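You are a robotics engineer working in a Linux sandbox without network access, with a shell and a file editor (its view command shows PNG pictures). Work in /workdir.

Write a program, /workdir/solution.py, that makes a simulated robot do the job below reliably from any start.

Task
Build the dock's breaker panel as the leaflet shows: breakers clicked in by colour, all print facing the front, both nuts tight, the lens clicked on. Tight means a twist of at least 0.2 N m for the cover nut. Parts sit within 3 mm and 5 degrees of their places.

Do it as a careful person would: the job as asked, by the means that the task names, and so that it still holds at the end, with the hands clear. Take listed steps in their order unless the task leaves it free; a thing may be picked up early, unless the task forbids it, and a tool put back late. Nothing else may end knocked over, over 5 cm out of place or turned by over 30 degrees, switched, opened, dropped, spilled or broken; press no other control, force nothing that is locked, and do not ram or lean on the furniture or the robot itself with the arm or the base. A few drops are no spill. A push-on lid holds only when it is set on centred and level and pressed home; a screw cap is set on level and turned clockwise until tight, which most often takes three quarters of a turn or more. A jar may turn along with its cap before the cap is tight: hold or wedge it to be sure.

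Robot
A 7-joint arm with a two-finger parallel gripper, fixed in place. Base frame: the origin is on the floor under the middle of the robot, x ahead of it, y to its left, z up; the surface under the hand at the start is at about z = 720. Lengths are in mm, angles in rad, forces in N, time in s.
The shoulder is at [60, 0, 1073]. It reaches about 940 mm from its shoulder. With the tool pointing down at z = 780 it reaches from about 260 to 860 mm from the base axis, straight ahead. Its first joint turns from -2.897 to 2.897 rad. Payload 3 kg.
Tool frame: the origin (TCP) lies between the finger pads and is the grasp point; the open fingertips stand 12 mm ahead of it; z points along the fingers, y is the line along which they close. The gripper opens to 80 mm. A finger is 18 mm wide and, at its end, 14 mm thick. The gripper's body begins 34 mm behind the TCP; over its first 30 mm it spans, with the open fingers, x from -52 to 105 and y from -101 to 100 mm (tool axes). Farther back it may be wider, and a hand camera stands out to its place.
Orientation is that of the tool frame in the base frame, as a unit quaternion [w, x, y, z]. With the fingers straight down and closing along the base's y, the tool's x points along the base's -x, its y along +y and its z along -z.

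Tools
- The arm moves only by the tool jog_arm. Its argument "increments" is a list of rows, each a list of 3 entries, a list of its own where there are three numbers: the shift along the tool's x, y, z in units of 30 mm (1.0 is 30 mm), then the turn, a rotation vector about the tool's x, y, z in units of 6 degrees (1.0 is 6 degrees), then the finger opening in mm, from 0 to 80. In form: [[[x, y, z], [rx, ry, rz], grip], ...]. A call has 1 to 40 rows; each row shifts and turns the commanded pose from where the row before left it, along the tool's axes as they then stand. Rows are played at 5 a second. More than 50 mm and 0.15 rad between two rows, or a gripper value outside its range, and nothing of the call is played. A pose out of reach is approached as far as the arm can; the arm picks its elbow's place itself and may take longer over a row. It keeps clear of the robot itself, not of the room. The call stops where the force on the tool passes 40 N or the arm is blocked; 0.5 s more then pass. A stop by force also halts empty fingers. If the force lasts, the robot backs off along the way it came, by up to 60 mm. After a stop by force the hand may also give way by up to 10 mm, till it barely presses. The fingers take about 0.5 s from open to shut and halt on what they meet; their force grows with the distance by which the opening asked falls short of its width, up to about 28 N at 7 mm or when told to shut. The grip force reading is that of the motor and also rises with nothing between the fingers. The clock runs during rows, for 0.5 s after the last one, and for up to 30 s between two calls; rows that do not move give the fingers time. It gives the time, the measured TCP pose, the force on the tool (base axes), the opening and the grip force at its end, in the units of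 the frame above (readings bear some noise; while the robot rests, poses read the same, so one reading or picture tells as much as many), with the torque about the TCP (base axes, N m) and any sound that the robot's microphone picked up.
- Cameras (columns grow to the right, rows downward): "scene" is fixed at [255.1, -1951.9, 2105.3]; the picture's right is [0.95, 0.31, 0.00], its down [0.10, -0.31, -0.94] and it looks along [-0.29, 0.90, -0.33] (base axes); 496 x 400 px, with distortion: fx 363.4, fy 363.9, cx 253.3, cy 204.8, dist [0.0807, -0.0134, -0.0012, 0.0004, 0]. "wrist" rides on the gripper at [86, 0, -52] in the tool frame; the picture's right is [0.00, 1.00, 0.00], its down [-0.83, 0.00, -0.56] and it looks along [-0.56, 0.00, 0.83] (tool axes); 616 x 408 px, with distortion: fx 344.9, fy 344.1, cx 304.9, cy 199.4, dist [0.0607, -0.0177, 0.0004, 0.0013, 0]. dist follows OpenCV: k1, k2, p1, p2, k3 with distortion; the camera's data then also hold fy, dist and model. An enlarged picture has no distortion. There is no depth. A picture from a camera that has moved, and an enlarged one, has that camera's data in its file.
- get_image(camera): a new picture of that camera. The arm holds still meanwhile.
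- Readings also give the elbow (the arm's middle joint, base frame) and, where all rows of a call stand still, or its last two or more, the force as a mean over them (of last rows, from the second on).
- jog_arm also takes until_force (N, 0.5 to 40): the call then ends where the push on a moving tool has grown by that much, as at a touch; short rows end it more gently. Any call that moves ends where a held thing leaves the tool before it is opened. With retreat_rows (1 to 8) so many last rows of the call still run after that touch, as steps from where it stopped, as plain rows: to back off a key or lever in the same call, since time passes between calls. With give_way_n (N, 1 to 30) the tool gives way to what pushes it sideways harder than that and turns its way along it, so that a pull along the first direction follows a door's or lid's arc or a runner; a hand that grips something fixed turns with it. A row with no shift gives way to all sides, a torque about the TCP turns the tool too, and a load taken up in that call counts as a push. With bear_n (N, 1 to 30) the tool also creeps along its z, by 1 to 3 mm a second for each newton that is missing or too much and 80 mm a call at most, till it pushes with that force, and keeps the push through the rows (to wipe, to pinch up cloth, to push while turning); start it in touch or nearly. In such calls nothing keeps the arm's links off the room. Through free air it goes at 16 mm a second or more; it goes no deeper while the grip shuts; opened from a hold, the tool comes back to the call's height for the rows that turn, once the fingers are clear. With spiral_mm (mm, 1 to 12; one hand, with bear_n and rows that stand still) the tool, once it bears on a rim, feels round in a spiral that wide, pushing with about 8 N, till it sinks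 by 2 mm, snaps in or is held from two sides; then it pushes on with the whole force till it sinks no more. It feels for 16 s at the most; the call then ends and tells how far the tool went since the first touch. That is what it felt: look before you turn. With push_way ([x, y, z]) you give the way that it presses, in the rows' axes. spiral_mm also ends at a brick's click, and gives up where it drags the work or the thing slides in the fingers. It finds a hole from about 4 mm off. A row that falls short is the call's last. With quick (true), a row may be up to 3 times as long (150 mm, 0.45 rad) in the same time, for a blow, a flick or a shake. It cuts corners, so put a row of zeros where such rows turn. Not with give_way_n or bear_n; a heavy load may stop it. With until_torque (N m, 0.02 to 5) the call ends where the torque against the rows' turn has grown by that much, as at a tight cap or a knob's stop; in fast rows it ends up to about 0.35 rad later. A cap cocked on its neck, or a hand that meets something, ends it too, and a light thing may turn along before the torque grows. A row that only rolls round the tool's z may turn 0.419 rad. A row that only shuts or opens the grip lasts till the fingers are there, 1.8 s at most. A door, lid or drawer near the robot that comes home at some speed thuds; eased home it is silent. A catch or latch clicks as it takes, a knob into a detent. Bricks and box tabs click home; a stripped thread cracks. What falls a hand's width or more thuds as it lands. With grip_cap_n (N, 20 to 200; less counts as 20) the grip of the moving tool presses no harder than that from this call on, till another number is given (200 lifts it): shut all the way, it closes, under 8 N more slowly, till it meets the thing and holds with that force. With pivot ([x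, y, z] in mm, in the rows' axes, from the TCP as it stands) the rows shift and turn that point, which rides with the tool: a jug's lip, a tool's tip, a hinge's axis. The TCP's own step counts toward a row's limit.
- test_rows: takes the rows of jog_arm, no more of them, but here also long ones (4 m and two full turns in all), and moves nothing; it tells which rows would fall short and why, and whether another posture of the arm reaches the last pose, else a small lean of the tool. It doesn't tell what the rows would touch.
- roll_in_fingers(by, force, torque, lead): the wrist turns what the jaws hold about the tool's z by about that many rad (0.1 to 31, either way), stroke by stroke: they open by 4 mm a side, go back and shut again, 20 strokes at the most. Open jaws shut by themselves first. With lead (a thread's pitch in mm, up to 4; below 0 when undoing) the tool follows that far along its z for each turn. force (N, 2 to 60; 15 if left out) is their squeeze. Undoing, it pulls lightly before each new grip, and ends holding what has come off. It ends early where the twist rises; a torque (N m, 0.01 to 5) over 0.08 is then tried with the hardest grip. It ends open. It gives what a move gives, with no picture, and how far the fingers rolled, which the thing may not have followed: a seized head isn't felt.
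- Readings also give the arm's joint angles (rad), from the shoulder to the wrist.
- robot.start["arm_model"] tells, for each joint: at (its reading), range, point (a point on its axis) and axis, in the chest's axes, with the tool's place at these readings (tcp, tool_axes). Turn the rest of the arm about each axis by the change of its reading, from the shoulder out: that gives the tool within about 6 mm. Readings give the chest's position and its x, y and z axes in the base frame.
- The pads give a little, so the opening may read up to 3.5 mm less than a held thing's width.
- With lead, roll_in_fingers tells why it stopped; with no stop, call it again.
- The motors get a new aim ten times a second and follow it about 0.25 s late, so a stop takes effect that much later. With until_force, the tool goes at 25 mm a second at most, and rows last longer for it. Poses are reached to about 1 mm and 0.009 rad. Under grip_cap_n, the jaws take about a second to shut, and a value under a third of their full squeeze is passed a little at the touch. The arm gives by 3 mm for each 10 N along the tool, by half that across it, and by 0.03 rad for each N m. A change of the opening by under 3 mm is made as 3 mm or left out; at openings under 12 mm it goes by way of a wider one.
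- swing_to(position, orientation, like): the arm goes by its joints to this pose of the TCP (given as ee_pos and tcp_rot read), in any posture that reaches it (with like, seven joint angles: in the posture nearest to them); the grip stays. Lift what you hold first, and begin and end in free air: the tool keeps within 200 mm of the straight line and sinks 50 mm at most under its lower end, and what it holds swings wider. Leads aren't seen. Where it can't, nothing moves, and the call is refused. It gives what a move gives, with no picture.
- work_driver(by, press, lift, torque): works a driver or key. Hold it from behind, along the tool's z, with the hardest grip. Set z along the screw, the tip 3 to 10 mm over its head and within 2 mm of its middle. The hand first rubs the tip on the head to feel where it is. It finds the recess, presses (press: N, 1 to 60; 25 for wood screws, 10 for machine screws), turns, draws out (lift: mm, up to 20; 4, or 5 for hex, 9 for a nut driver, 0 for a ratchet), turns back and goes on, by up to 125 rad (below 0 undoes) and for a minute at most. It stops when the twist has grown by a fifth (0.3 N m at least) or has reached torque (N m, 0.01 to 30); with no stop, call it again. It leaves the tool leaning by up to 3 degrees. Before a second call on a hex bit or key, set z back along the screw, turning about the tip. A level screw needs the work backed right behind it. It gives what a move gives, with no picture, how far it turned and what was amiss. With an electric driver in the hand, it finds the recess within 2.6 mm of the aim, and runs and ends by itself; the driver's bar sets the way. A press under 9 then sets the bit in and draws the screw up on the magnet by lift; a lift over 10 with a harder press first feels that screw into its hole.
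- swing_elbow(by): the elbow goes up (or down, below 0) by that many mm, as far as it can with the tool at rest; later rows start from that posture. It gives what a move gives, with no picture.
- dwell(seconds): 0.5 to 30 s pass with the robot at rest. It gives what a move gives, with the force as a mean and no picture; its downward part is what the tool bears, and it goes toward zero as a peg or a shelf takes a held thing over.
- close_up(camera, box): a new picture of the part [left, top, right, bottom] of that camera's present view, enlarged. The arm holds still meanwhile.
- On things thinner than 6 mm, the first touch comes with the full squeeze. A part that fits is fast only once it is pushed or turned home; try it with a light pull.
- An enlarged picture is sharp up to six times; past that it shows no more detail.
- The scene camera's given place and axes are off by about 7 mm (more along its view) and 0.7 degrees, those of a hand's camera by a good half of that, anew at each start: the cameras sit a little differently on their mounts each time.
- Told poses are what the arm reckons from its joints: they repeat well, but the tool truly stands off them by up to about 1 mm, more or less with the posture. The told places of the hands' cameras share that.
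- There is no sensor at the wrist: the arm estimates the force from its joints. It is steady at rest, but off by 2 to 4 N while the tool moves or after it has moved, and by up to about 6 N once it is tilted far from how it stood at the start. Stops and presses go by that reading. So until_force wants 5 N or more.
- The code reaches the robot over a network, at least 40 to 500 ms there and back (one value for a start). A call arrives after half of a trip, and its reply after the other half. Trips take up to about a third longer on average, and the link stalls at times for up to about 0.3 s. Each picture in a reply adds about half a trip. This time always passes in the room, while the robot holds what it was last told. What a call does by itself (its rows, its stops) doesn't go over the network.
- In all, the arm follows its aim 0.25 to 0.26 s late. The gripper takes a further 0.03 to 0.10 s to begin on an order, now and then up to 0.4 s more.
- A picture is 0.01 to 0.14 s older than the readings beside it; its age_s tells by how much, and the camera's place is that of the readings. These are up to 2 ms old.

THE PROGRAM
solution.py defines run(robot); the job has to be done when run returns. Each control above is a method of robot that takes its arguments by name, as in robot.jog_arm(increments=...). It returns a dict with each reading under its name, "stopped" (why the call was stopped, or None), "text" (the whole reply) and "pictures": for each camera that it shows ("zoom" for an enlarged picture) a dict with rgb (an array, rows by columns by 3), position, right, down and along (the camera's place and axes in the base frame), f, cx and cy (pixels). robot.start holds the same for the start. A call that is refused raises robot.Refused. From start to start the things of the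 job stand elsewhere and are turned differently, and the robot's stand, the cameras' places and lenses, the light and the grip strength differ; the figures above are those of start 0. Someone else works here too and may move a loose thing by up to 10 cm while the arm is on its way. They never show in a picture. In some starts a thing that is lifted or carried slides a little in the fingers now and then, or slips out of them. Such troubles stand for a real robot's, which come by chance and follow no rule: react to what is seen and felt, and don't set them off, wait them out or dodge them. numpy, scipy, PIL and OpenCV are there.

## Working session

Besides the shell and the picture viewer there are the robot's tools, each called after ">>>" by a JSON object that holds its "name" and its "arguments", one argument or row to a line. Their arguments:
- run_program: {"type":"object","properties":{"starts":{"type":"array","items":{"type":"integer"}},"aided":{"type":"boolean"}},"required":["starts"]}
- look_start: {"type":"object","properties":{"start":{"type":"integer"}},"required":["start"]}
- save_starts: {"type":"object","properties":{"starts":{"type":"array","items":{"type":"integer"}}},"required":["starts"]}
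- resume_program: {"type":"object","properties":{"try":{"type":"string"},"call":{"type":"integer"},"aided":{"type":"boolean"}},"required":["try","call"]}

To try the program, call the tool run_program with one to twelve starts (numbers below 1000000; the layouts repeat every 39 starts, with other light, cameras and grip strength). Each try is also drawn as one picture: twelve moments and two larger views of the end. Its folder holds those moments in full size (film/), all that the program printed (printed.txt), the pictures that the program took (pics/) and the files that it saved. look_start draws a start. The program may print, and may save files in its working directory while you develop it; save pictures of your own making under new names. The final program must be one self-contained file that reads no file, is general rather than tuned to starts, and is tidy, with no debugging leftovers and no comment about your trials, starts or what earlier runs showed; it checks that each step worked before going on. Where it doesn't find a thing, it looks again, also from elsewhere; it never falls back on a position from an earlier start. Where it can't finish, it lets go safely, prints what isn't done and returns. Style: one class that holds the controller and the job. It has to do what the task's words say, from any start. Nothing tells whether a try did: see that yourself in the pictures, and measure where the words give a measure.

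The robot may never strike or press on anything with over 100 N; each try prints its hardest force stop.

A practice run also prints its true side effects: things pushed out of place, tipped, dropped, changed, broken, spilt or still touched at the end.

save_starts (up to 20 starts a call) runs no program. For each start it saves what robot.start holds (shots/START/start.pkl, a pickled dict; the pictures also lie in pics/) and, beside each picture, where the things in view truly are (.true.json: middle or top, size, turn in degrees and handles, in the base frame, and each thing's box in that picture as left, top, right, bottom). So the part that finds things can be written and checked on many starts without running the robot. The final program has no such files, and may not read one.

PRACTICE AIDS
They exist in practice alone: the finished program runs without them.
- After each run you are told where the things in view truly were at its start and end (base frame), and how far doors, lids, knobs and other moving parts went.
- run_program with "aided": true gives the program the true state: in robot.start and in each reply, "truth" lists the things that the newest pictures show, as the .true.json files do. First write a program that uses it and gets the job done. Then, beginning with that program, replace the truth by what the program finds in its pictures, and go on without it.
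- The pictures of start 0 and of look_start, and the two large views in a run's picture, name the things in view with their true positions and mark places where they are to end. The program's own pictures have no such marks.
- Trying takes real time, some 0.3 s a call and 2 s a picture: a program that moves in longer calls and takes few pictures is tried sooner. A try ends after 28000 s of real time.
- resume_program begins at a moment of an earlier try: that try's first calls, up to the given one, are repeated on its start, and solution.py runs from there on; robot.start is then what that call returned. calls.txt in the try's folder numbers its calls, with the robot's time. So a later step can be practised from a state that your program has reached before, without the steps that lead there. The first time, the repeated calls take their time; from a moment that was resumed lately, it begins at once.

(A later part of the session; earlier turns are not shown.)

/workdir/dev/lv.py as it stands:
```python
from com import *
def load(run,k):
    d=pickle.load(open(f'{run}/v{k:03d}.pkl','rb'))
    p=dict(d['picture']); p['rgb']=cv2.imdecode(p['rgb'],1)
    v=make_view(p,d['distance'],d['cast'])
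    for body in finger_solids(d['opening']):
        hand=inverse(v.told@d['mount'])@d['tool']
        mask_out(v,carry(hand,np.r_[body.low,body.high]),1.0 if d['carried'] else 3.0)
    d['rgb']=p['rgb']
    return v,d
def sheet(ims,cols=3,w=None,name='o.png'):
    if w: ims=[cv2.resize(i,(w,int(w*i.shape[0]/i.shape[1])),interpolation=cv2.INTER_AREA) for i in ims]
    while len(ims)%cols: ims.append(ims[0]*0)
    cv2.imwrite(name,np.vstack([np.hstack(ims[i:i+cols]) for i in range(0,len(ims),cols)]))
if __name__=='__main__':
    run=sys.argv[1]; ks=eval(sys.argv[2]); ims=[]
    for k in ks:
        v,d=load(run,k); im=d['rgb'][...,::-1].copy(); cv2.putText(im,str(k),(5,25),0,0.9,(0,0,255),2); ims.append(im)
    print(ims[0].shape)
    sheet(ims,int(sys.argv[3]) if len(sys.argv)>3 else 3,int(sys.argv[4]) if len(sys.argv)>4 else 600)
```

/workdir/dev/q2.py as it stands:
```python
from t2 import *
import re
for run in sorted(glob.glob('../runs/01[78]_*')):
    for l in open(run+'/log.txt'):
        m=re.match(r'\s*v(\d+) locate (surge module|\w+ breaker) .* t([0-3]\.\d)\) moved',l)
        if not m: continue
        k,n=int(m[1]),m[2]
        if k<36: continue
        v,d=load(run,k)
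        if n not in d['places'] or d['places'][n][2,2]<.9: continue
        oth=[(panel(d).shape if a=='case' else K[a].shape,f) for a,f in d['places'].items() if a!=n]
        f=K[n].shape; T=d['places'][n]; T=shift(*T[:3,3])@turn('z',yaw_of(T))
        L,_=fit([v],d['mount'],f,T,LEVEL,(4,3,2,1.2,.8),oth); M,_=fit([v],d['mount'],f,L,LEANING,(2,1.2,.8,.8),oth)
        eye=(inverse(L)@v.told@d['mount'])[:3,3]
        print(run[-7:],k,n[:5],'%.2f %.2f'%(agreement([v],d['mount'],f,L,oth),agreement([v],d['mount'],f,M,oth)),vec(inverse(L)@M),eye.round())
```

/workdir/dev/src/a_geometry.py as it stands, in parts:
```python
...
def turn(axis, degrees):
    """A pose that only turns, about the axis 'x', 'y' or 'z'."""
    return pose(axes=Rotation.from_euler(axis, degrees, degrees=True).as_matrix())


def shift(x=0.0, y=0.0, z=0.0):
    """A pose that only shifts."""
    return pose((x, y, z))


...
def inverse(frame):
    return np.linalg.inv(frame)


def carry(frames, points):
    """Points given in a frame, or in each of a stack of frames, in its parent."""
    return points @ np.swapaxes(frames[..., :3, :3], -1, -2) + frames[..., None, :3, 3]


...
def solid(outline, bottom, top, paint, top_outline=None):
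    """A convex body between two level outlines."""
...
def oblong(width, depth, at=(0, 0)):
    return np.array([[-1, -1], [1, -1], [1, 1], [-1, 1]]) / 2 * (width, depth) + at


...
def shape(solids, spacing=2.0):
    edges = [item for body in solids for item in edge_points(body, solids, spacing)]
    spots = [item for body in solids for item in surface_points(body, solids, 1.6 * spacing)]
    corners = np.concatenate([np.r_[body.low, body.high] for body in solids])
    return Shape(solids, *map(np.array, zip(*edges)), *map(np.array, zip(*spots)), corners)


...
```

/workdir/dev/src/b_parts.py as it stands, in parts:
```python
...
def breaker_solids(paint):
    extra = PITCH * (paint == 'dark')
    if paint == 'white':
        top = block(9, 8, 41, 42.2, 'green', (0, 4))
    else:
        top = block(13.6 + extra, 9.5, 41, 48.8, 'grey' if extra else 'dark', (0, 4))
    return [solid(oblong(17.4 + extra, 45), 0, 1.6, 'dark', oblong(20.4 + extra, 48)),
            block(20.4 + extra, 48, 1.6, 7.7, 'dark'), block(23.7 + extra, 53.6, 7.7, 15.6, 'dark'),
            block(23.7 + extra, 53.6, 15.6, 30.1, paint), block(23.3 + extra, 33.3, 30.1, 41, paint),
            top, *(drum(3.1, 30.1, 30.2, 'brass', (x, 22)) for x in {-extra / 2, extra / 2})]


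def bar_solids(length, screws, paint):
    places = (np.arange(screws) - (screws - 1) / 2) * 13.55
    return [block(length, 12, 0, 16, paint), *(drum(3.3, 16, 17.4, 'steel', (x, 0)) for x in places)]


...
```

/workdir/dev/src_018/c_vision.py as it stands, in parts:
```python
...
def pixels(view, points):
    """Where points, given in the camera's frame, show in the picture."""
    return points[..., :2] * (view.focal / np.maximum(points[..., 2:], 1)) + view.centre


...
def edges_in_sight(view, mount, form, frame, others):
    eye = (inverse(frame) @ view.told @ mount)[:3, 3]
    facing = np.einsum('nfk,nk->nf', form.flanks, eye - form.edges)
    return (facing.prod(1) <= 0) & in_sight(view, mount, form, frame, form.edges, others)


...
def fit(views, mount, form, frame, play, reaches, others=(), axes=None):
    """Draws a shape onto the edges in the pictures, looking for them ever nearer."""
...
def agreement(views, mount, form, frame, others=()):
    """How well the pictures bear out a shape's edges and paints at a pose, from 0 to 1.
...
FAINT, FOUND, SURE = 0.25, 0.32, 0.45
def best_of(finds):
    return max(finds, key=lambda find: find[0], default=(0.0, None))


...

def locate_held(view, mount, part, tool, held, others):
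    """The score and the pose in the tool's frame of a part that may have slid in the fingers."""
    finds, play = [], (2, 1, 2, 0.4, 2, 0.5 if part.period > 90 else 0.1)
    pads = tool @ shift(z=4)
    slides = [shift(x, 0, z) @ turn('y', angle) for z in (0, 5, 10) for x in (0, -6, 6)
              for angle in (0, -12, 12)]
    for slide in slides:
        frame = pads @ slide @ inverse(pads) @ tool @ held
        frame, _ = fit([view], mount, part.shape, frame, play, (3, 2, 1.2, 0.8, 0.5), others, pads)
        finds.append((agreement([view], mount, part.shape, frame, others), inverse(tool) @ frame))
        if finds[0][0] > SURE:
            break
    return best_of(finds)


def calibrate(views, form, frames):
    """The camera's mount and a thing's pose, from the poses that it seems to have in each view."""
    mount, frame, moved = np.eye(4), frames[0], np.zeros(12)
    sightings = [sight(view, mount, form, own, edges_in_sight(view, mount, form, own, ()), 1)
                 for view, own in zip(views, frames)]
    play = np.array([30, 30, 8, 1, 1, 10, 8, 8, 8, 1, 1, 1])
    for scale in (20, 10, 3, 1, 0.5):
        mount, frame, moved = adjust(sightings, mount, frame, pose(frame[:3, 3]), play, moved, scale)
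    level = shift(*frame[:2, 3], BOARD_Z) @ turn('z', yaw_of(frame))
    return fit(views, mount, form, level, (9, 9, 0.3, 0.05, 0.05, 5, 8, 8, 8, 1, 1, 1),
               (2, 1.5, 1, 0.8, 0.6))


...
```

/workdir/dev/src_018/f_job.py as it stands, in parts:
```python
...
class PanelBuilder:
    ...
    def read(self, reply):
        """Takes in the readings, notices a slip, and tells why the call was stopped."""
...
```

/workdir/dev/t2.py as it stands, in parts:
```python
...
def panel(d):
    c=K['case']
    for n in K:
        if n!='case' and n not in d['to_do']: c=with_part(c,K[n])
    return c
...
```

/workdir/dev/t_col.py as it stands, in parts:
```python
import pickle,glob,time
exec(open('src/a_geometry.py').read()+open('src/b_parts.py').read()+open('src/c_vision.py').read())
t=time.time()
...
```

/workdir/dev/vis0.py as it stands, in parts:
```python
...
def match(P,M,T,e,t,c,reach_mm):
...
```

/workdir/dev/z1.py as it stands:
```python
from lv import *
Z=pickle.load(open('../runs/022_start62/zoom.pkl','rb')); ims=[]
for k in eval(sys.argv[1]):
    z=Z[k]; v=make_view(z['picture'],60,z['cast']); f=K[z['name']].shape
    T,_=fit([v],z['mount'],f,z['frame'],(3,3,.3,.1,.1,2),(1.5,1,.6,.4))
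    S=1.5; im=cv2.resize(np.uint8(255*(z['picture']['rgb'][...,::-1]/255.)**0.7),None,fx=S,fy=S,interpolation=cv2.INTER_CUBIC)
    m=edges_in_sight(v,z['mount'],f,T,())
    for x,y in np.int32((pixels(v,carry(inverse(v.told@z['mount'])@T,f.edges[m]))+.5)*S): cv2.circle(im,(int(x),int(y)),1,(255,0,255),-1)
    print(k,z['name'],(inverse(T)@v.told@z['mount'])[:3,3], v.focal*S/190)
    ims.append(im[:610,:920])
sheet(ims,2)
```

View /workdir/dev/o.png

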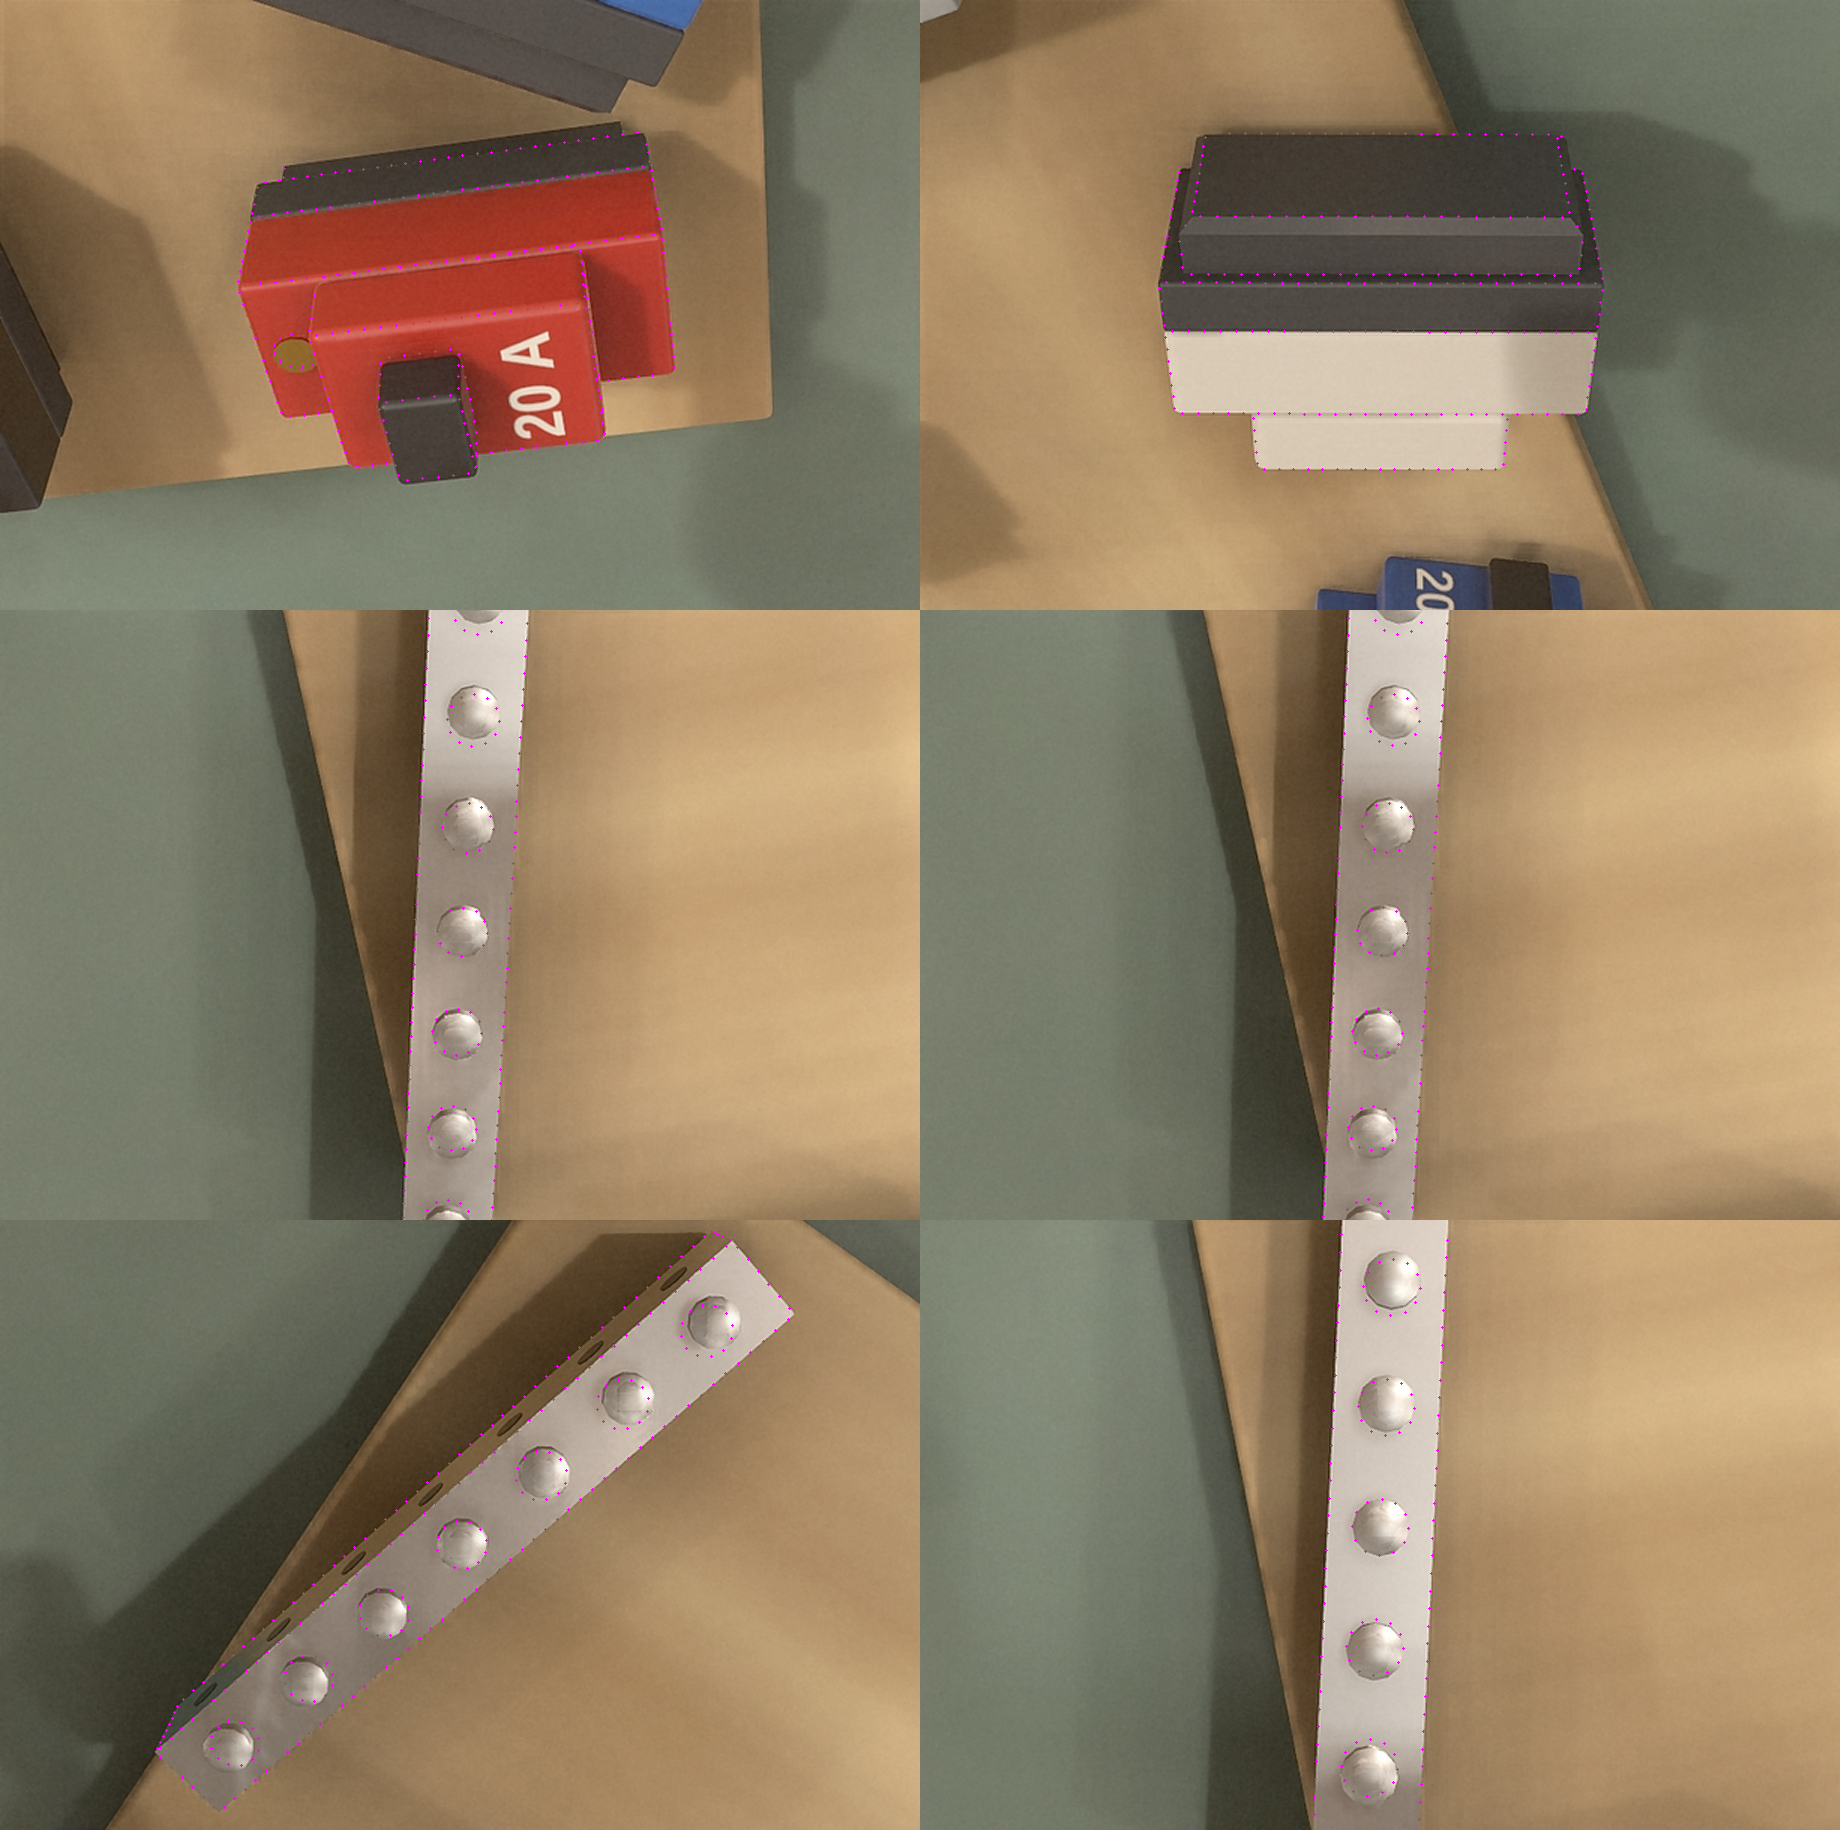

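```bash
cd /workdir/dev && python - <<'EOF'
p='src/b_parts.py'; s=open(p).read()
s=s.replace("solid(oblong(17.4 + extra, 45), 0, 1.6, 'dark', oblong(20.4 + extra, 48))","solid(oblong(17.4 + extra, 45), 0, 1.6, 'dark', oblong(20.2 + extra, 47.8))")
s=s.replace('''    places = (np.arange(screws) - (screws - 1) / 2) * 13.55
''','''    places = np.linspace(8 - length / 2, length / 2 - 8, screws)
''')
open(p,'w').write(s)
EOF
python q2.py 2>&1 | awk 'NR%3==0' | head -24; python z1.py "[1,2,15,17]"
```

```text
start28 47 yello 0.67 0.72 [-0.3   0.06  0.06  0.09  1.06 -0.05] [ 82.   2. 171.]
_start3 51 surge 0.66 0.71 [-0.04 -0.01  0.75  0.01  1.03 -0.05] [ 86.  -5. 181.]
_start3 72 yello 0.66 0.67 [-0.05  0.08  0.09  0.13  0.58  0.01] [ 85.  -5. 180.]
_start3 83 green 0.59 0.59 [-0.17 -0.04  0.   -0.07  0.35 -0.02] [-87.   4. 181.]
start40 51 yello 0.66 0.66 [-0.31 -0.07  0.28 -0.1   0.38 -0.06] [-88.  -6. 179.]
start41 46 surge 0.63 0.69 [ 0.4   0.05  0.37  0.07 -1.63  0.05] [-82.   3. 180.]
start41 55 red b 0.61 0.62 [ 0.21  0.05  0.09  0.09 -0.54  0.07] [-84.   3. 179.]
start41 60 blue  0.56 0.60 [-0.18  0.16  0.66  0.57  1.41 -0.21] [ 95. -29. 189.]
start41 69 blue  0.62 0.67 [-0.23  0.07  0.46  0.15  1.3  -0.02] [ 83.  -2. 179.]
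start54 41 main  0.66 0.68 [-0.24  0.27  0.2   0.57  0.38  0.17] [-85.   0. 173.]
start54 75 surge 0.66 0.71 [-0.4  -0.08  0.06 -0.15  1.16  0.13] [ 83.  -1. 174.]
start54 84 surge 0.70 0.71 [-0.14 -0.1  -0.1  -0.21  0.23  0.11] [ 85.  -0. 171.]
start60 54 red b 0.68 0.70 [-0.19  0.09  0.14  0.18  0.68 -0.08] [ 88.  -1. 179.]
start60 70 green 0.68 0.70 [-0.2  -0.01  0.17 -0.02  0.71 -0.02] [ 88.  -2. 179.]
start61 45 red b 0.67 0.70 [-0.17 -0.04  0.29 -0.08  0.72  0.03] [ 86.   7. 179.]
start61 57 green 0.64 0.66 [-0.22 -0.02  0.24 -0.05  0.86  0.06] [ 87.   6. 177.]
start62 53 yello 0.67 0.67 [ 0.11 -0.01 -0.05 -0.01 -0.18 -0.02] [-88.   1. 176.]
start68 43 surge 0.65 0.67 [ 0.24  0.06  0.19  0.12 -0.84  0.03] [-87.   0. 190.]
start68 64 yello 0.65 0.68 [-0.47  0.04 -0.16  0.05  1.17 -0.07] [ 91.  -0. 186.]
start68 79 green 0.64 0.68 [-0.11  0.07  0.38  0.15  0.78 -0.09] [ 89.  -1. 189.]
start69 47 yello 0.64 0.64 [-0.06 -0.07  0.06 -0.12  0.06 -0.05] [-88.   0. 180.]
1 red breaker [120.99 -20.58 167.44] 7.461315789473685
2 red breaker [-80.32 -96.32 166.01] 7.457368421052632
15 neutral bar [ 52.46   2.66 189.97] 7.461315789473685
17 neutral bar [ 36.34  38.55 190.15] 7.461315789473685
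```

View /workdir/dev/o.png

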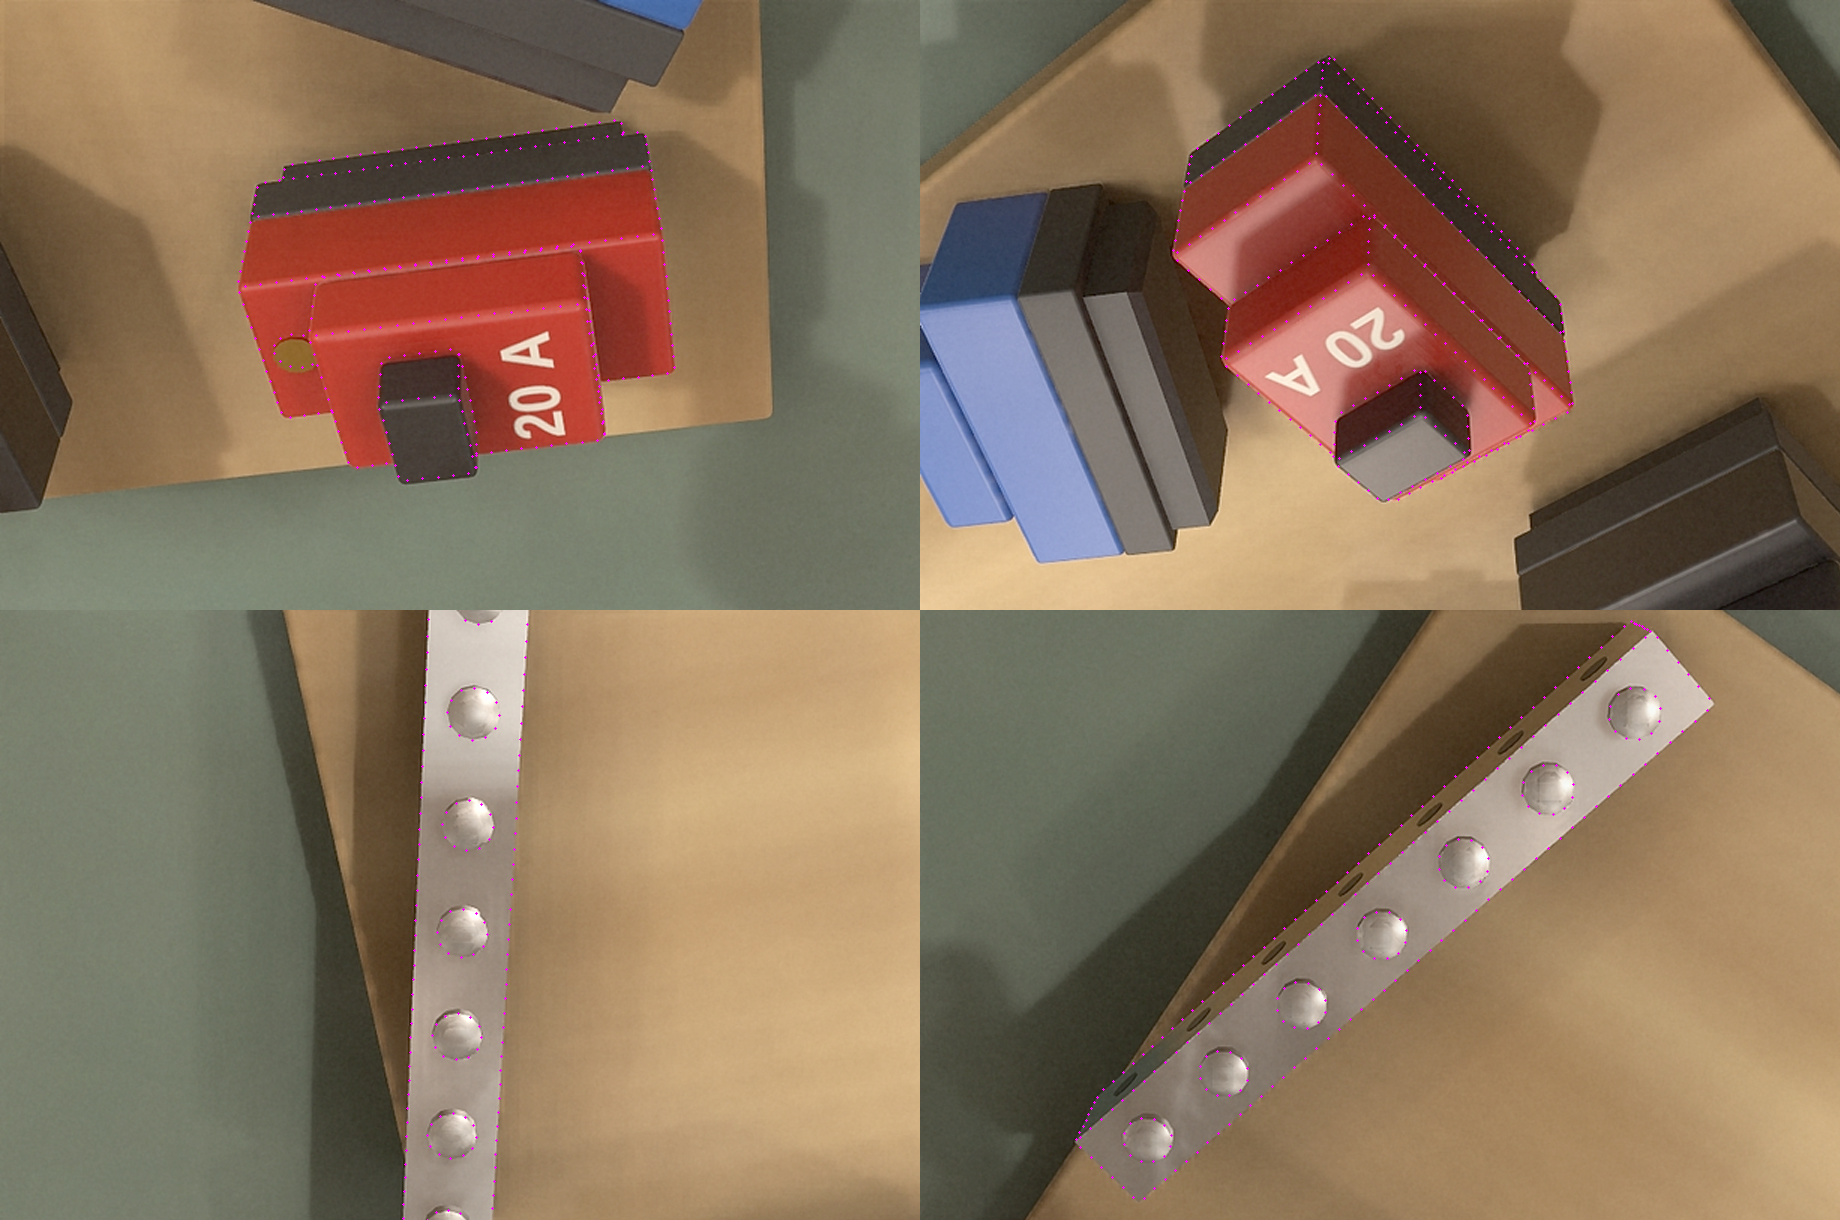

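```bash
cd /workdir/dev && cat > q3.py <<'EOF'
from t2 import *
import re
for run in sorted(glob.glob('../runs/01[78]_*'))[int(sys.argv[1])::2]:
    L=open(run+'/log.txt').read().split('\n'); out=[]
    for i,l in enumerate(L):
        if not l.strip().startswith('insert'): continue
        ks=[int(m[1]) for m in (re.match(r'\s*v(\d+) held',x) for x in L[i+1:i+6]) if m][:2]
        if len(ks)<2: continue
        H0=None; s=''
        for k in ks:
            v,d=load(run,k); n=d['carried']
            if H0 is None: H0=H=d['held']
            oth=[(panel(d).shape if a=='case' else K[a].shape,f) for a,f in d['places'].items()]
            sc,H=locate_held(v,d['mount'],K[n],d['tool'],H,oth)
            e=vec(inverse(H0)@H); side=np.sign((inverse(d['tool']@H)@v.told)[0,3])
            s+=' | %.2f x%+.1f y%+.1f z%+.1f r%+.1f'%(sc,e[0]*side,e[1],e[2],e[4]*side)
        print(run[-2:],n[:6].ljust(6),'%+d'%side,s,flush=True)
EOF
(OMP_NUM_THREADS=1 python q3.py 0 > /tmp/a0 & OMP_NUM_THREADS=1 python q3.py 1 > /tmp/a1; wait); cat /tmp/a0 /tmp/a1 | sort -k2,2 -k3,3 | grep -vE "front|back|lens|green|blue"
```

```text
28 cover  +1  | 0.78 x+0.1 y-0.4 z-0.5 r-0.2 | 0.67 x+1.4 y-0.3 z+0.5 r-0.0
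69 cover  +1  | 0.79 x+0.1 y-0.2 z-0.1 r+0.1 | 0.80 x-0.5 y-0.4 z+0.0 r-0.1
t3 cover  +1  | 0.69 x+0.4 y-0.3 z+0.3 r-0.0 | 0.68 x-0.1 y-0.2 z+0.4 r-0.4
40 cover  -1  | 0.71 x-0.2 y+0.2 z+0.3 r+0.1 | 0.68 x-0.3 y-0.2 z+0.3 r+0.1
61 cover  -1  | 0.62 x-0.3 y+0.0 z-0.8 r-0.5 | 0.71 x+0.7 y-0.1 z-0.5 r-0.4
62 cover  -1  | 0.72 x-0.3 y+0.3 z+0.1 r+0.1 | 0.73 x-0.1 y+0.1 z-0.1 r-0.0
68 cover  -1  | 0.72 x-1.0 y-0.4 z-0.4 r+0.2 | 0.42 x-2.0 y-0.2 z-0.8 r+0.4
28 ground +1  | 0.73 x-0.1 y+0.0 z+0.2 r+0.3 | 0.77 x+0.3 y+0.2 z+0.3 r+0.3
41 ground +1  | 0.79 x-0.5 y+0.2 z+0.7 r+0.4 | 0.79 x-0.5 y+0.6 z+1.1 r+0.2
61 ground +1  | 0.62 x-0.2 y-1.6 z-0.6 r+0.1 | 0.69 x-0.0 y-0.8 z-0.3 r-0.1
68 ground +1  | 0.73 x+0.9 y-0.4 z+1.3 r-0.2 | 0.75 x+0.9 y+0.1 z+1.9 r-0.3
69 ground +1  | 0.80 x+0.7 y-0.4 z+0.9 r+0.3 | 0.81 x+0.9 y-0.2 z+1.1 r+0.2
40 ground -1  | 0.75 x-0.7 y+0.2 z+0.1 r+0.2 | 0.80 x-0.5 y-0.2 z+0.7 r-0.1
60 ground -1  | 0.76 x-1.0 y+0.4 z-1.0 r+0.2 | 0.79 x-0.5 y+0.7 z-0.1 r-0.1
62 ground -1  | 0.68 x-0.2 y+0.1 z+0.1 r+0.2 | 0.69 x-0.0 y+0.3 z+0.8 r+0.1
t3 ground -1  | 0.73 x+0.0 y+0.1 z-1.2 r+0.2 | 0.75 x+1.6 y+0.4 z-0.6 r+0.1
28 main b -1  | 0.68 x+0.3 y+0.3 z+0.8 r-0.1 | 0.70 x+0.5 y+0.4 z+0.2 r-0.8
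40 main b -1  | 0.53 x-0.5 y-0.8 z-1.1 r+1.5 | 0.63 x-1.3 y-0.4 z-2.5 r+0.8
41 main b +1  | 0.68 x+1.0 y+0.5 z-0.8 r-1.3 | 0.67 x+0.8 y+0.1 z-1.1 r-1.4
54 main b -1  | 0.63 x-0.3 y-0.6 z+0.4 r-0.5 | 0.66 x+0.2 y-0.5 z+0.7 r-1.1
60 main b +1  | 0.65 x-1.5 y-0.6 z-0.3 r+0.5 | 0.64 x-2.0 y-0.9 z+0.0 r+0.7
61 main b -1  | 0.65 x-1.4 y-0.3 z+0.4 r+0.6 | 0.69 x-0.1 y-0.7 z+1.0 r-0.6
62 main b +1  | 0.72 x-0.8 y-0.0 z-0.6 r-0.6 | 0.73 x+0.2 y-0.5 z-0.1 r-0.6
68 main b +1  | 0.67 x-1.6 y+0.0 z-0.1 r+0.6 | 0.69 x-0.9 y-0.3 z-0.4 r-1.1
69 main b +1  | 0.68 x+0.1 y-0.1 z+0.2 r+0.2 | 0.69 x+0.2 y-0.3 z+0.4 r+0.3
t3 main b +1  | 0.63 x-0.1 y-0.2 z+0.0 r-0.1 | 0.66 x+0.6 y-0.4 z-0.3 r-1.9
62 neutra +1  | 0.75 x+0.1 y-0.2 z-0.4 r+0.5 | 0.76 x+0.3 y-0.4 z+0.8 r+0.4
69 neutra +1  | 0.72 x-0.8 y-0.1 z-2.7 r-0.5 | 0.75 x-1.0 y+0.3 z-3.3 r+0.2
28 neutra -1  | 0.72 x-0.4 y+0.3 z-0.2 r+0.4 | 0.72 x-0.3 y+0.0 z-0.1 r+0.3
40 neutra -1  | 0.68 x-0.3 y-0.2 z-0.7 r+0.1 | 0.75 x-0.0 y-0.3 z-0.8 r+0.1
41 neutra -1  | 0.48 x-1.0 y-0.1 z+0.3 r+2.8 | 0.45 x-0.0 y-0.3 z+1.1 r+2.3
61 neutra -1  | 0.55 x+3.0 y-0.7 z+1.6 r-1.7 | 0.68 x+1.0 y+0.2 z+0.3 r-0.4
68 neutra -1  | 0.67 x-0.3 y-0.3 z+0.1 r-0.4 | 0.70 x-0.7 y+0.1 z+0.2 r-0.4
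t3 neutra -1  | 0.66 x-1.3 y+0.1 z-2.3 r-1.3 | 0.69 x-0.3 y-0.3 z-1.7 r-1.8
28 red br +1  | 0.77 x+0.7 y+0.1 z+0.2 r-1.5 | 0.76 x+0.8 y+0.1 z-0.2 r-1.7
40 red br +1  | 0.72 x-0.5 y-0.4 z+0.6 r+1.1 | 0.74 x+1.2 y-0.1 z+0.7 r-1.5
41 red br -1  | 0.67 x-1.1 y-0.5 z-0.8 r-0.4 | 0.60 x-0.5 y-0.3 z-1.1 r-0.9
60 red br +1  | 0.70 x-1.1 y-0.7 z+0.2 r+0.4 | 0.73 x+0.4 y-0.9 z+0.2 r-2.1
61 red br +1  | 0.76 x+0.7 y+0.0 z+0.5 r-1.4 | 0.77 x+0.6 y+0.2 z+0.3 r-1.5
62 red br +1  | 0.79 x+0.3 y-0.0 z-0.7 r-1.3 | 0.79 x+0.0 y-0.1 z-0.4 r-1.4
69 red br +1  | 0.77 x+0.7 y-0.1 z-0.6 r-1.1 | 0.77 x+1.1 y+0.1 z-0.5 r-1.3
t3 red br +1  | 0.69 x-0.9 y+0.0 z+0.4 r+1.9 | 0.76 x+0.5 y-0.2 z+0.2 r-1.2
28 surge  +1  | 0.76 x+0.8 y+0.1 z-0.6 r-2.9 | 0.77 x+1.1 y+0.4 z-0.7 r-3.1
40 surge  +1  | 0.75 x-0.8 y-0.4 z-0.3 r-0.2 | 0.74 x-1.5 y+0.0 z+0.2 r-0.6
60 surge  +1  | 0.67 x-0.2 y-0.7 z-0.5 r-2.0 | 0.67 x-0.5 y-0.8 z-0.5 r-1.6
41 surge  -1  | 0.69 x-0.7 y-0.1 z-1.6 r-1.2 | 0.63 x-1.4 y+0.1 z-1.2 r+1.8
61 surge  -1  | 0.65 x-0.7 y+0.0 z-1.3 r-1.4 | 0.60 x-0.4 y-0.4 z-0.9 r-2.2
62 surge  -1  | 0.64 x-0.2 y-0.4 z-0.5 r-0.6 | 0.58 x-0.2 y-0.0 z-0.3 r-0.3
68 surge  -1  | 0.69 x-0.9 y-0.1 z-0.7 r+0.6 | 0.63 x-2.4 y-0.0 z-0.4 r+4.1
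69 surge  -1  | 0.64 x-0.4 y+0.1 z-1.4 r-0.4 | 0.59 x-1.7 y-0.1 z-0.1 r+4.3
t3 surge  -1  | 0.63 x-1.4 y+0.1 z-0.4 r+0.8 | 0.61 x-1.5 y+0.3 z+0.6 r+3.1
28 yellow +1  | 0.76 x+0.5 y-0.1 z-0.9 r-2.7 | 0.78 x+0.7 y+0.1 z-0.6 r-3.0
41 yellow +1  | 0.74 x+0.1 y+0.4 z-0.7 r-1.6 | 0.77 x+0.7 y+0.2 z-0.4 r-2.3
60 yellow +1  | 0.74 x-0.1 y-1.0 z-0.0 r-1.4 | 0.73 x+0.2 y-0.9 z+0.2 r-2.0
61 yellow +1  | 0.66 x-0.8 y+0.1 z-0.6 r+0.4 | 0.66 x-1.1 y+0.0 z+0.1 r+0.9
68 yellow +1  | 0.65 x-1.2 y+0.1 z-1.0 r+1.0 | 0.65 x-1.3 y+0.2 z-0.7 r+1.5
t3 yellow +1  | 0.73 x-0.6 y-0.6 z-0.9 r-0.7 | 0.69 x-2.0 y-0.4 z-0.3 r+2.7
40 yellow -1  | 0.73 x-0.0 y-0.6 z-0.4 r-1.1 | 0.73 x-0.0 y-0.4 z-0.3 r-1.5
62 yellow -1  | 0.78 x+0.3 y-0.1 z+0.0 r-0.8 | 0.71 x-0.2 y-0.3 z+0.2 r-0.7
69 yellow -1  | 0.74 x-0.3 y+0.0 z-0.1 r-0.7 | 0.70 x-0.5 y-0.0 z-0.4 r-0.3
```

```bash
cd /workdir/dev && python - <<'EOF'
p='src/c_vision.py'; s=open(p).read()
a=s.index('def locate_held'); b=s.index('def calibrate')
s=s[:a]+'''def locate_held(view, mount, part, tool, held, others):
    """The score and the pose in the tool's frame of a part that may have slid in the fingers.

    A swivel between the pads hardly shows, so it counts only where it fits much better.
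    """
    finds, pads = [], tool @ shift(z=4)
    slides = [shift(x, 0, z) @ turn('y', angle) for z in (0, 5, 10) for x in (0, -6, 6)
              for angle in (0, -12, 12)]
    for slide, swivel in [(slides[0], 0.1)] + [(slide, 2) for slide in slides]:
        play = (2, 1, 2, 0.2, swivel, 0.3 if part.period > 90 else 0.1)
        frame, _ = fit([view], mount, part.shape, pads @ slide @ inverse(pads) @ tool @ held, play,
                       (3, 2, 1.2, 0.8, 0.5), others, pads)
        finds.append((agreement([view], mount, part.shape, frame, others), inverse(tool) @ frame))
        if len(finds) == 2 and best_of(finds)[0] > SURE:
            break
    return finds[0] if finds[0][0] > 0.8 * best_of(finds)[0] else best_of(finds)


'''+s[b:]
open(p,'w').write(s)
EOF
(OMP_NUM_THREADS=1 python q3.py 0 > /tmp/a0 & OMP_NUM_THREADS=1 python q3.py 1 > /tmp/a1; wait); cat /tmp/a0 /tmp/a1 | sort -k2,2 -k3,3 | grep -E "main|surge|red|neutra|yellow"
```

```text
28 main b -1  | 0.67 x+0.3 y+0.3 z+0.8 r+0.0 | 0.68 x+0.7 y+0.1 z+1.0 r-0.0
40 main b -1  | 0.49 x-0.3 y-0.4 z-2.3 r+0.0 | 0.65 x-1.3 y-0.3 z-3.2 r+0.0
41 main b +1  | 0.58 x+0.9 y+0.5 z+0.3 r-0.0 | 0.55 x+0.3 y+0.0 z-0.3 r-0.0
54 main b -1  | 0.61 x-0.3 y-0.6 z+0.8 r-0.0 | 0.65 x-0.2 y-0.7 z+0.6 r-0.0
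60 main b +1  | 0.63 x-1.2 y-0.7 z-0.4 r+0.0 | 0.60 x-1.5 y-0.9 z-0.0 r+0.1
61 main b -1  | 0.64 x-1.4 y-0.3 z-0.1 r+0.0 | 0.64 x-0.4 y-0.6 z+1.1 r-0.0
62 main b +1  | 0.69 x-0.8 y+0.1 z-0.2 r-0.0 | 0.70 x+0.0 y-0.4 z+0.2 r-0.1
68 main b +1  | 0.65 x-1.5 y+0.0 z-0.4 r+0.0 | 0.61 x-1.2 y-0.2 z+0.4 r+0.0
69 main b +1  | 0.68 x+0.2 y-0.2 z+0.2 r+0.0 | 0.69 x+0.3 y-0.4 z+0.3 r+0.0
t3 main b +1  | 0.61 x-0.1 y-0.2 z+0.1 r-0.0 | 0.63 x+0.1 y-0.4 z-0.4 r-0.0
62 neutra +1  | 0.75 x+0.2 y-0.2 z-0.5 r+0.0 | 0.74 x+0.3 y-0.3 z+0.2 r+0.0
69 neutra +1  | 0.74 x-1.0 y-0.0 z-2.8 r-0.0 | 0.75 x-1.0 y+0.3 z-3.3 r-0.0
28 neutra -1  | 0.70 x-0.1 y+0.3 z-0.1 r+0.0 | 0.71 x+0.1 y+0.0 z+0.0 r+0.0
40 neutra -1  | 0.68 x-0.2 y-0.2 z-0.7 r+0.0 | 0.75 x+0.0 y-0.3 z-0.8 r+0.0
41 neutra -1  | 0.40 x-0.2 y+0.1 z+0.1 r+0.0 | 0.43 x+0.9 y+0.0 z+1.2 r+0.0
61 neutra -1  | 0.57 x+0.4 y-0.3 z+0.1 r-0.0 | 0.70 x+0.5 y+0.2 z+0.0 r-0.0
68 neutra -1  | 0.67 x-0.8 y-0.3 z-0.2 r-0.0 | 0.69 x-1.1 y+0.1 z-0.1 r-0.0
t3 neutra -1  | 0.61 x-2.2 y+0.1 z-2.6 r-0.0 | 0.60 x-2.1 y-0.3 z-2.5 r-0.1
28 red br +1  | 0.70 x+0.9 y+0.1 z+1.1 r-0.0 | 0.68 x+1.1 y-0.0 z+1.1 r-0.0
40 red br +1  | 0.67 x-0.2 y-0.4 z+0.5 r+0.0 | 0.69 x+1.0 y-0.0 z+1.3 r-0.0
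41 red br -1  | 0.67 x-1.3 y-0.5 z-0.8 r+0.0 | 0.61 x-1.0 y-0.2 z-1.2 r+0.0
60 red br +1  | 0.68 x-1.1 y-0.8 z+0.1 r+0.0 | 0.62 x+0.7 y-1.1 z+1.6 r-0.0
61 red br +1  | 0.71 x+0.4 y+0.0 z+0.9 r-0.0 | 0.69 x+0.8 y+0.2 z+1.4 r-0.1
62 red br +1  | 0.71 x+0.5 y-0.1 z+0.2 r-0.0 | 0.72 x+0.1 y-0.2 z+0.4 r-0.1
69 red br +1  | 0.71 x+0.9 y-0.2 z+0.3 r-0.0 | 0.72 x+1.4 y-0.1 z+0.5 r-0.1
t3 red br +1  | 0.68 x+0.0 y+0.0 z+0.9 r-0.0 | 0.70 x+0.7 y-0.4 z+1.0 r-0.0
28 surge  +1  | 0.76 x+0.9 y+0.1 z-0.6 r-3.0 | 0.77 x+1.1 y+0.4 z-0.7 r-3.0
40 surge  +1  | 0.74 x-0.9 y-0.4 z-0.2 r-0.0 | 0.73 x-1.6 y+0.1 z+0.3 r-0.0
60 surge  +1  | 0.63 x-1.0 y-0.7 z-0.5 r-0.0 | 0.65 x-1.0 y-0.8 z-0.3 r-0.0
41 surge  -1  | 0.65 x-1.1 y-0.2 z-1.5 r-0.0 | 0.56 x+0.0 y+0.0 z-1.3 r+0.0
61 surge  -1  | 0.60 x-1.1 y+0.0 z-1.1 r-0.0 | 0.57 x+0.0 y-0.3 z-0.3 r-0.0
62 surge  -1  | 0.64 x-0.4 y-0.4 z-0.5 r-0.0 | 0.58 x-0.5 y+0.1 z-0.4 r-0.0
68 surge  -1  | 0.68 x-0.8 y-0.1 z-0.7 r+0.0 | 0.60 x-1.2 y-0.0 z-0.7 r+0.0
69 surge  -1  | 0.63 x-0.5 y+0.2 z-1.3 r-0.0 | 0.58 x-0.1 y-0.1 z-0.2 r-0.0
t3 surge  -1  | 0.62 x-1.1 y+0.1 z-0.4 r+0.0 | 0.63 x-0.9 y+0.1 z+0.2 r-0.0
28 yellow +1  | 0.75 x+0.5 y-0.2 z-0.9 r-2.7 | 0.77 x+0.6 y+0.0 z-0.5 r-2.7
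41 yellow +1  | 0.64 x+0.5 y+0.4 z+0.6 r-0.0 | 0.67 x+0.4 y+0.0 z+0.5 r-0.0
60 yellow +1  | 0.67 x-0.3 y-1.0 z+0.4 r-0.0 | 0.64 x+0.2 y-0.9 z+1.2 r-0.1
61 yellow +1  | 0.65 x-0.7 y+0.1 z-0.7 r+0.0 | 0.64 x-0.8 y+0.0 z-0.1 r+0.0
68 yellow +1  | 0.65 x-0.7 y+0.1 z-1.1 r+0.0 | 0.63 x-0.6 y+0.2 z-1.0 r+0.0
t3 yellow +1  | 0.71 x-0.6 y-0.5 z-0.6 r-0.0 | 0.73 x-0.8 y-0.4 z+0.2 r-0.0
40 yellow -1  | 0.73 x-0.3 y-0.6 z-0.4 r-0.0 | 0.69 x-0.8 y-0.4 z-0.3 r-0.0
62 yellow -1  | 0.75 x+0.2 y-0.0 z+0.3 r-0.0 | 0.70 x-0.7 y-0.2 z+0.1 r-0.0
69 yellow -1  | 0.73 x-0.5 y-0.0 z-0.0 r-0.0 | 0.70 x-0.9 y-0.1 z-0.5 r-0.0
```

```bash
cd /workdir/dev && grep -n "held" ../runs/017_start28/log.txt | head -8 | cut -c1-80; cat > q4.py <<'EOF'
from t2 import *
ims=[]
for run,k in eval(sys.argv[1]):
    run='../runs/'+run; v,d=load(run,k); n=d['carried']; pads=d['tool']@shift(z=4)
    oth=[(panel(d).shape if a=='case' else K[a].shape,f) for a,f in d['places'].items()]
    T,_=fit([v],d['mount'],K[n].shape,d['tool']@d['held'],(2,1,2,.2,.1,.3),(3,2,1.2,.8,.5),oth,pads)
    S=6; im=cv2.resize(d['rgb'][...,::-1],None,fx=S,fy=S,interpolation=cv2.INTER_CUBIC)
    m=edges_in_sight(v,d['mount'],K[n].shape,T,oth); P=(pixels(v,carry(inverse(v.told@d['mount'])@T,K[n].shape.edges[m]))+.5)*S
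    for x,y in np.int32(P): cv2.circle(im,(int(x),int(y)),3,(255,0,255),-1)
    x,y=np.int32((P.min(0)+P.max(0))/2); ims.append(im[max(y-500,0):max(y-500,0)+1000,x-550:x+550])
sheet(ims,2,900)
EOF
python q4.py "[('017_start28',48),('018_start69',44)]"
```

```text
79:    v36 held 0.60 [ 0.3   0.04 -0.87 -0.38 -0.05  0.38]
81:    v37 held 0.66 [ 0.22  0.01 -0.42  0.08 -0.87 -0.14]
85:    ! stopped in row 5: it sank and bears again, or is held from two sides  (
99:    v40 held 0.65 [-0.65 -0.05  0.34  0.04  0.91 -0.13]
101:    v41 held 0.67 [-0.25 -0.25  0.36  0.06  1.27 -0.14]
105:    ! stopped in row 5: it sank and bears again, or is held from two sides s
118:    v44 held 0.72 [-0.38 -0.   -0.17  0.16  1.5  -0.02]
120:    v45 held 0.69 [ 0.37  0.05 -0.06  0.02 -0.4  -0.01]
```

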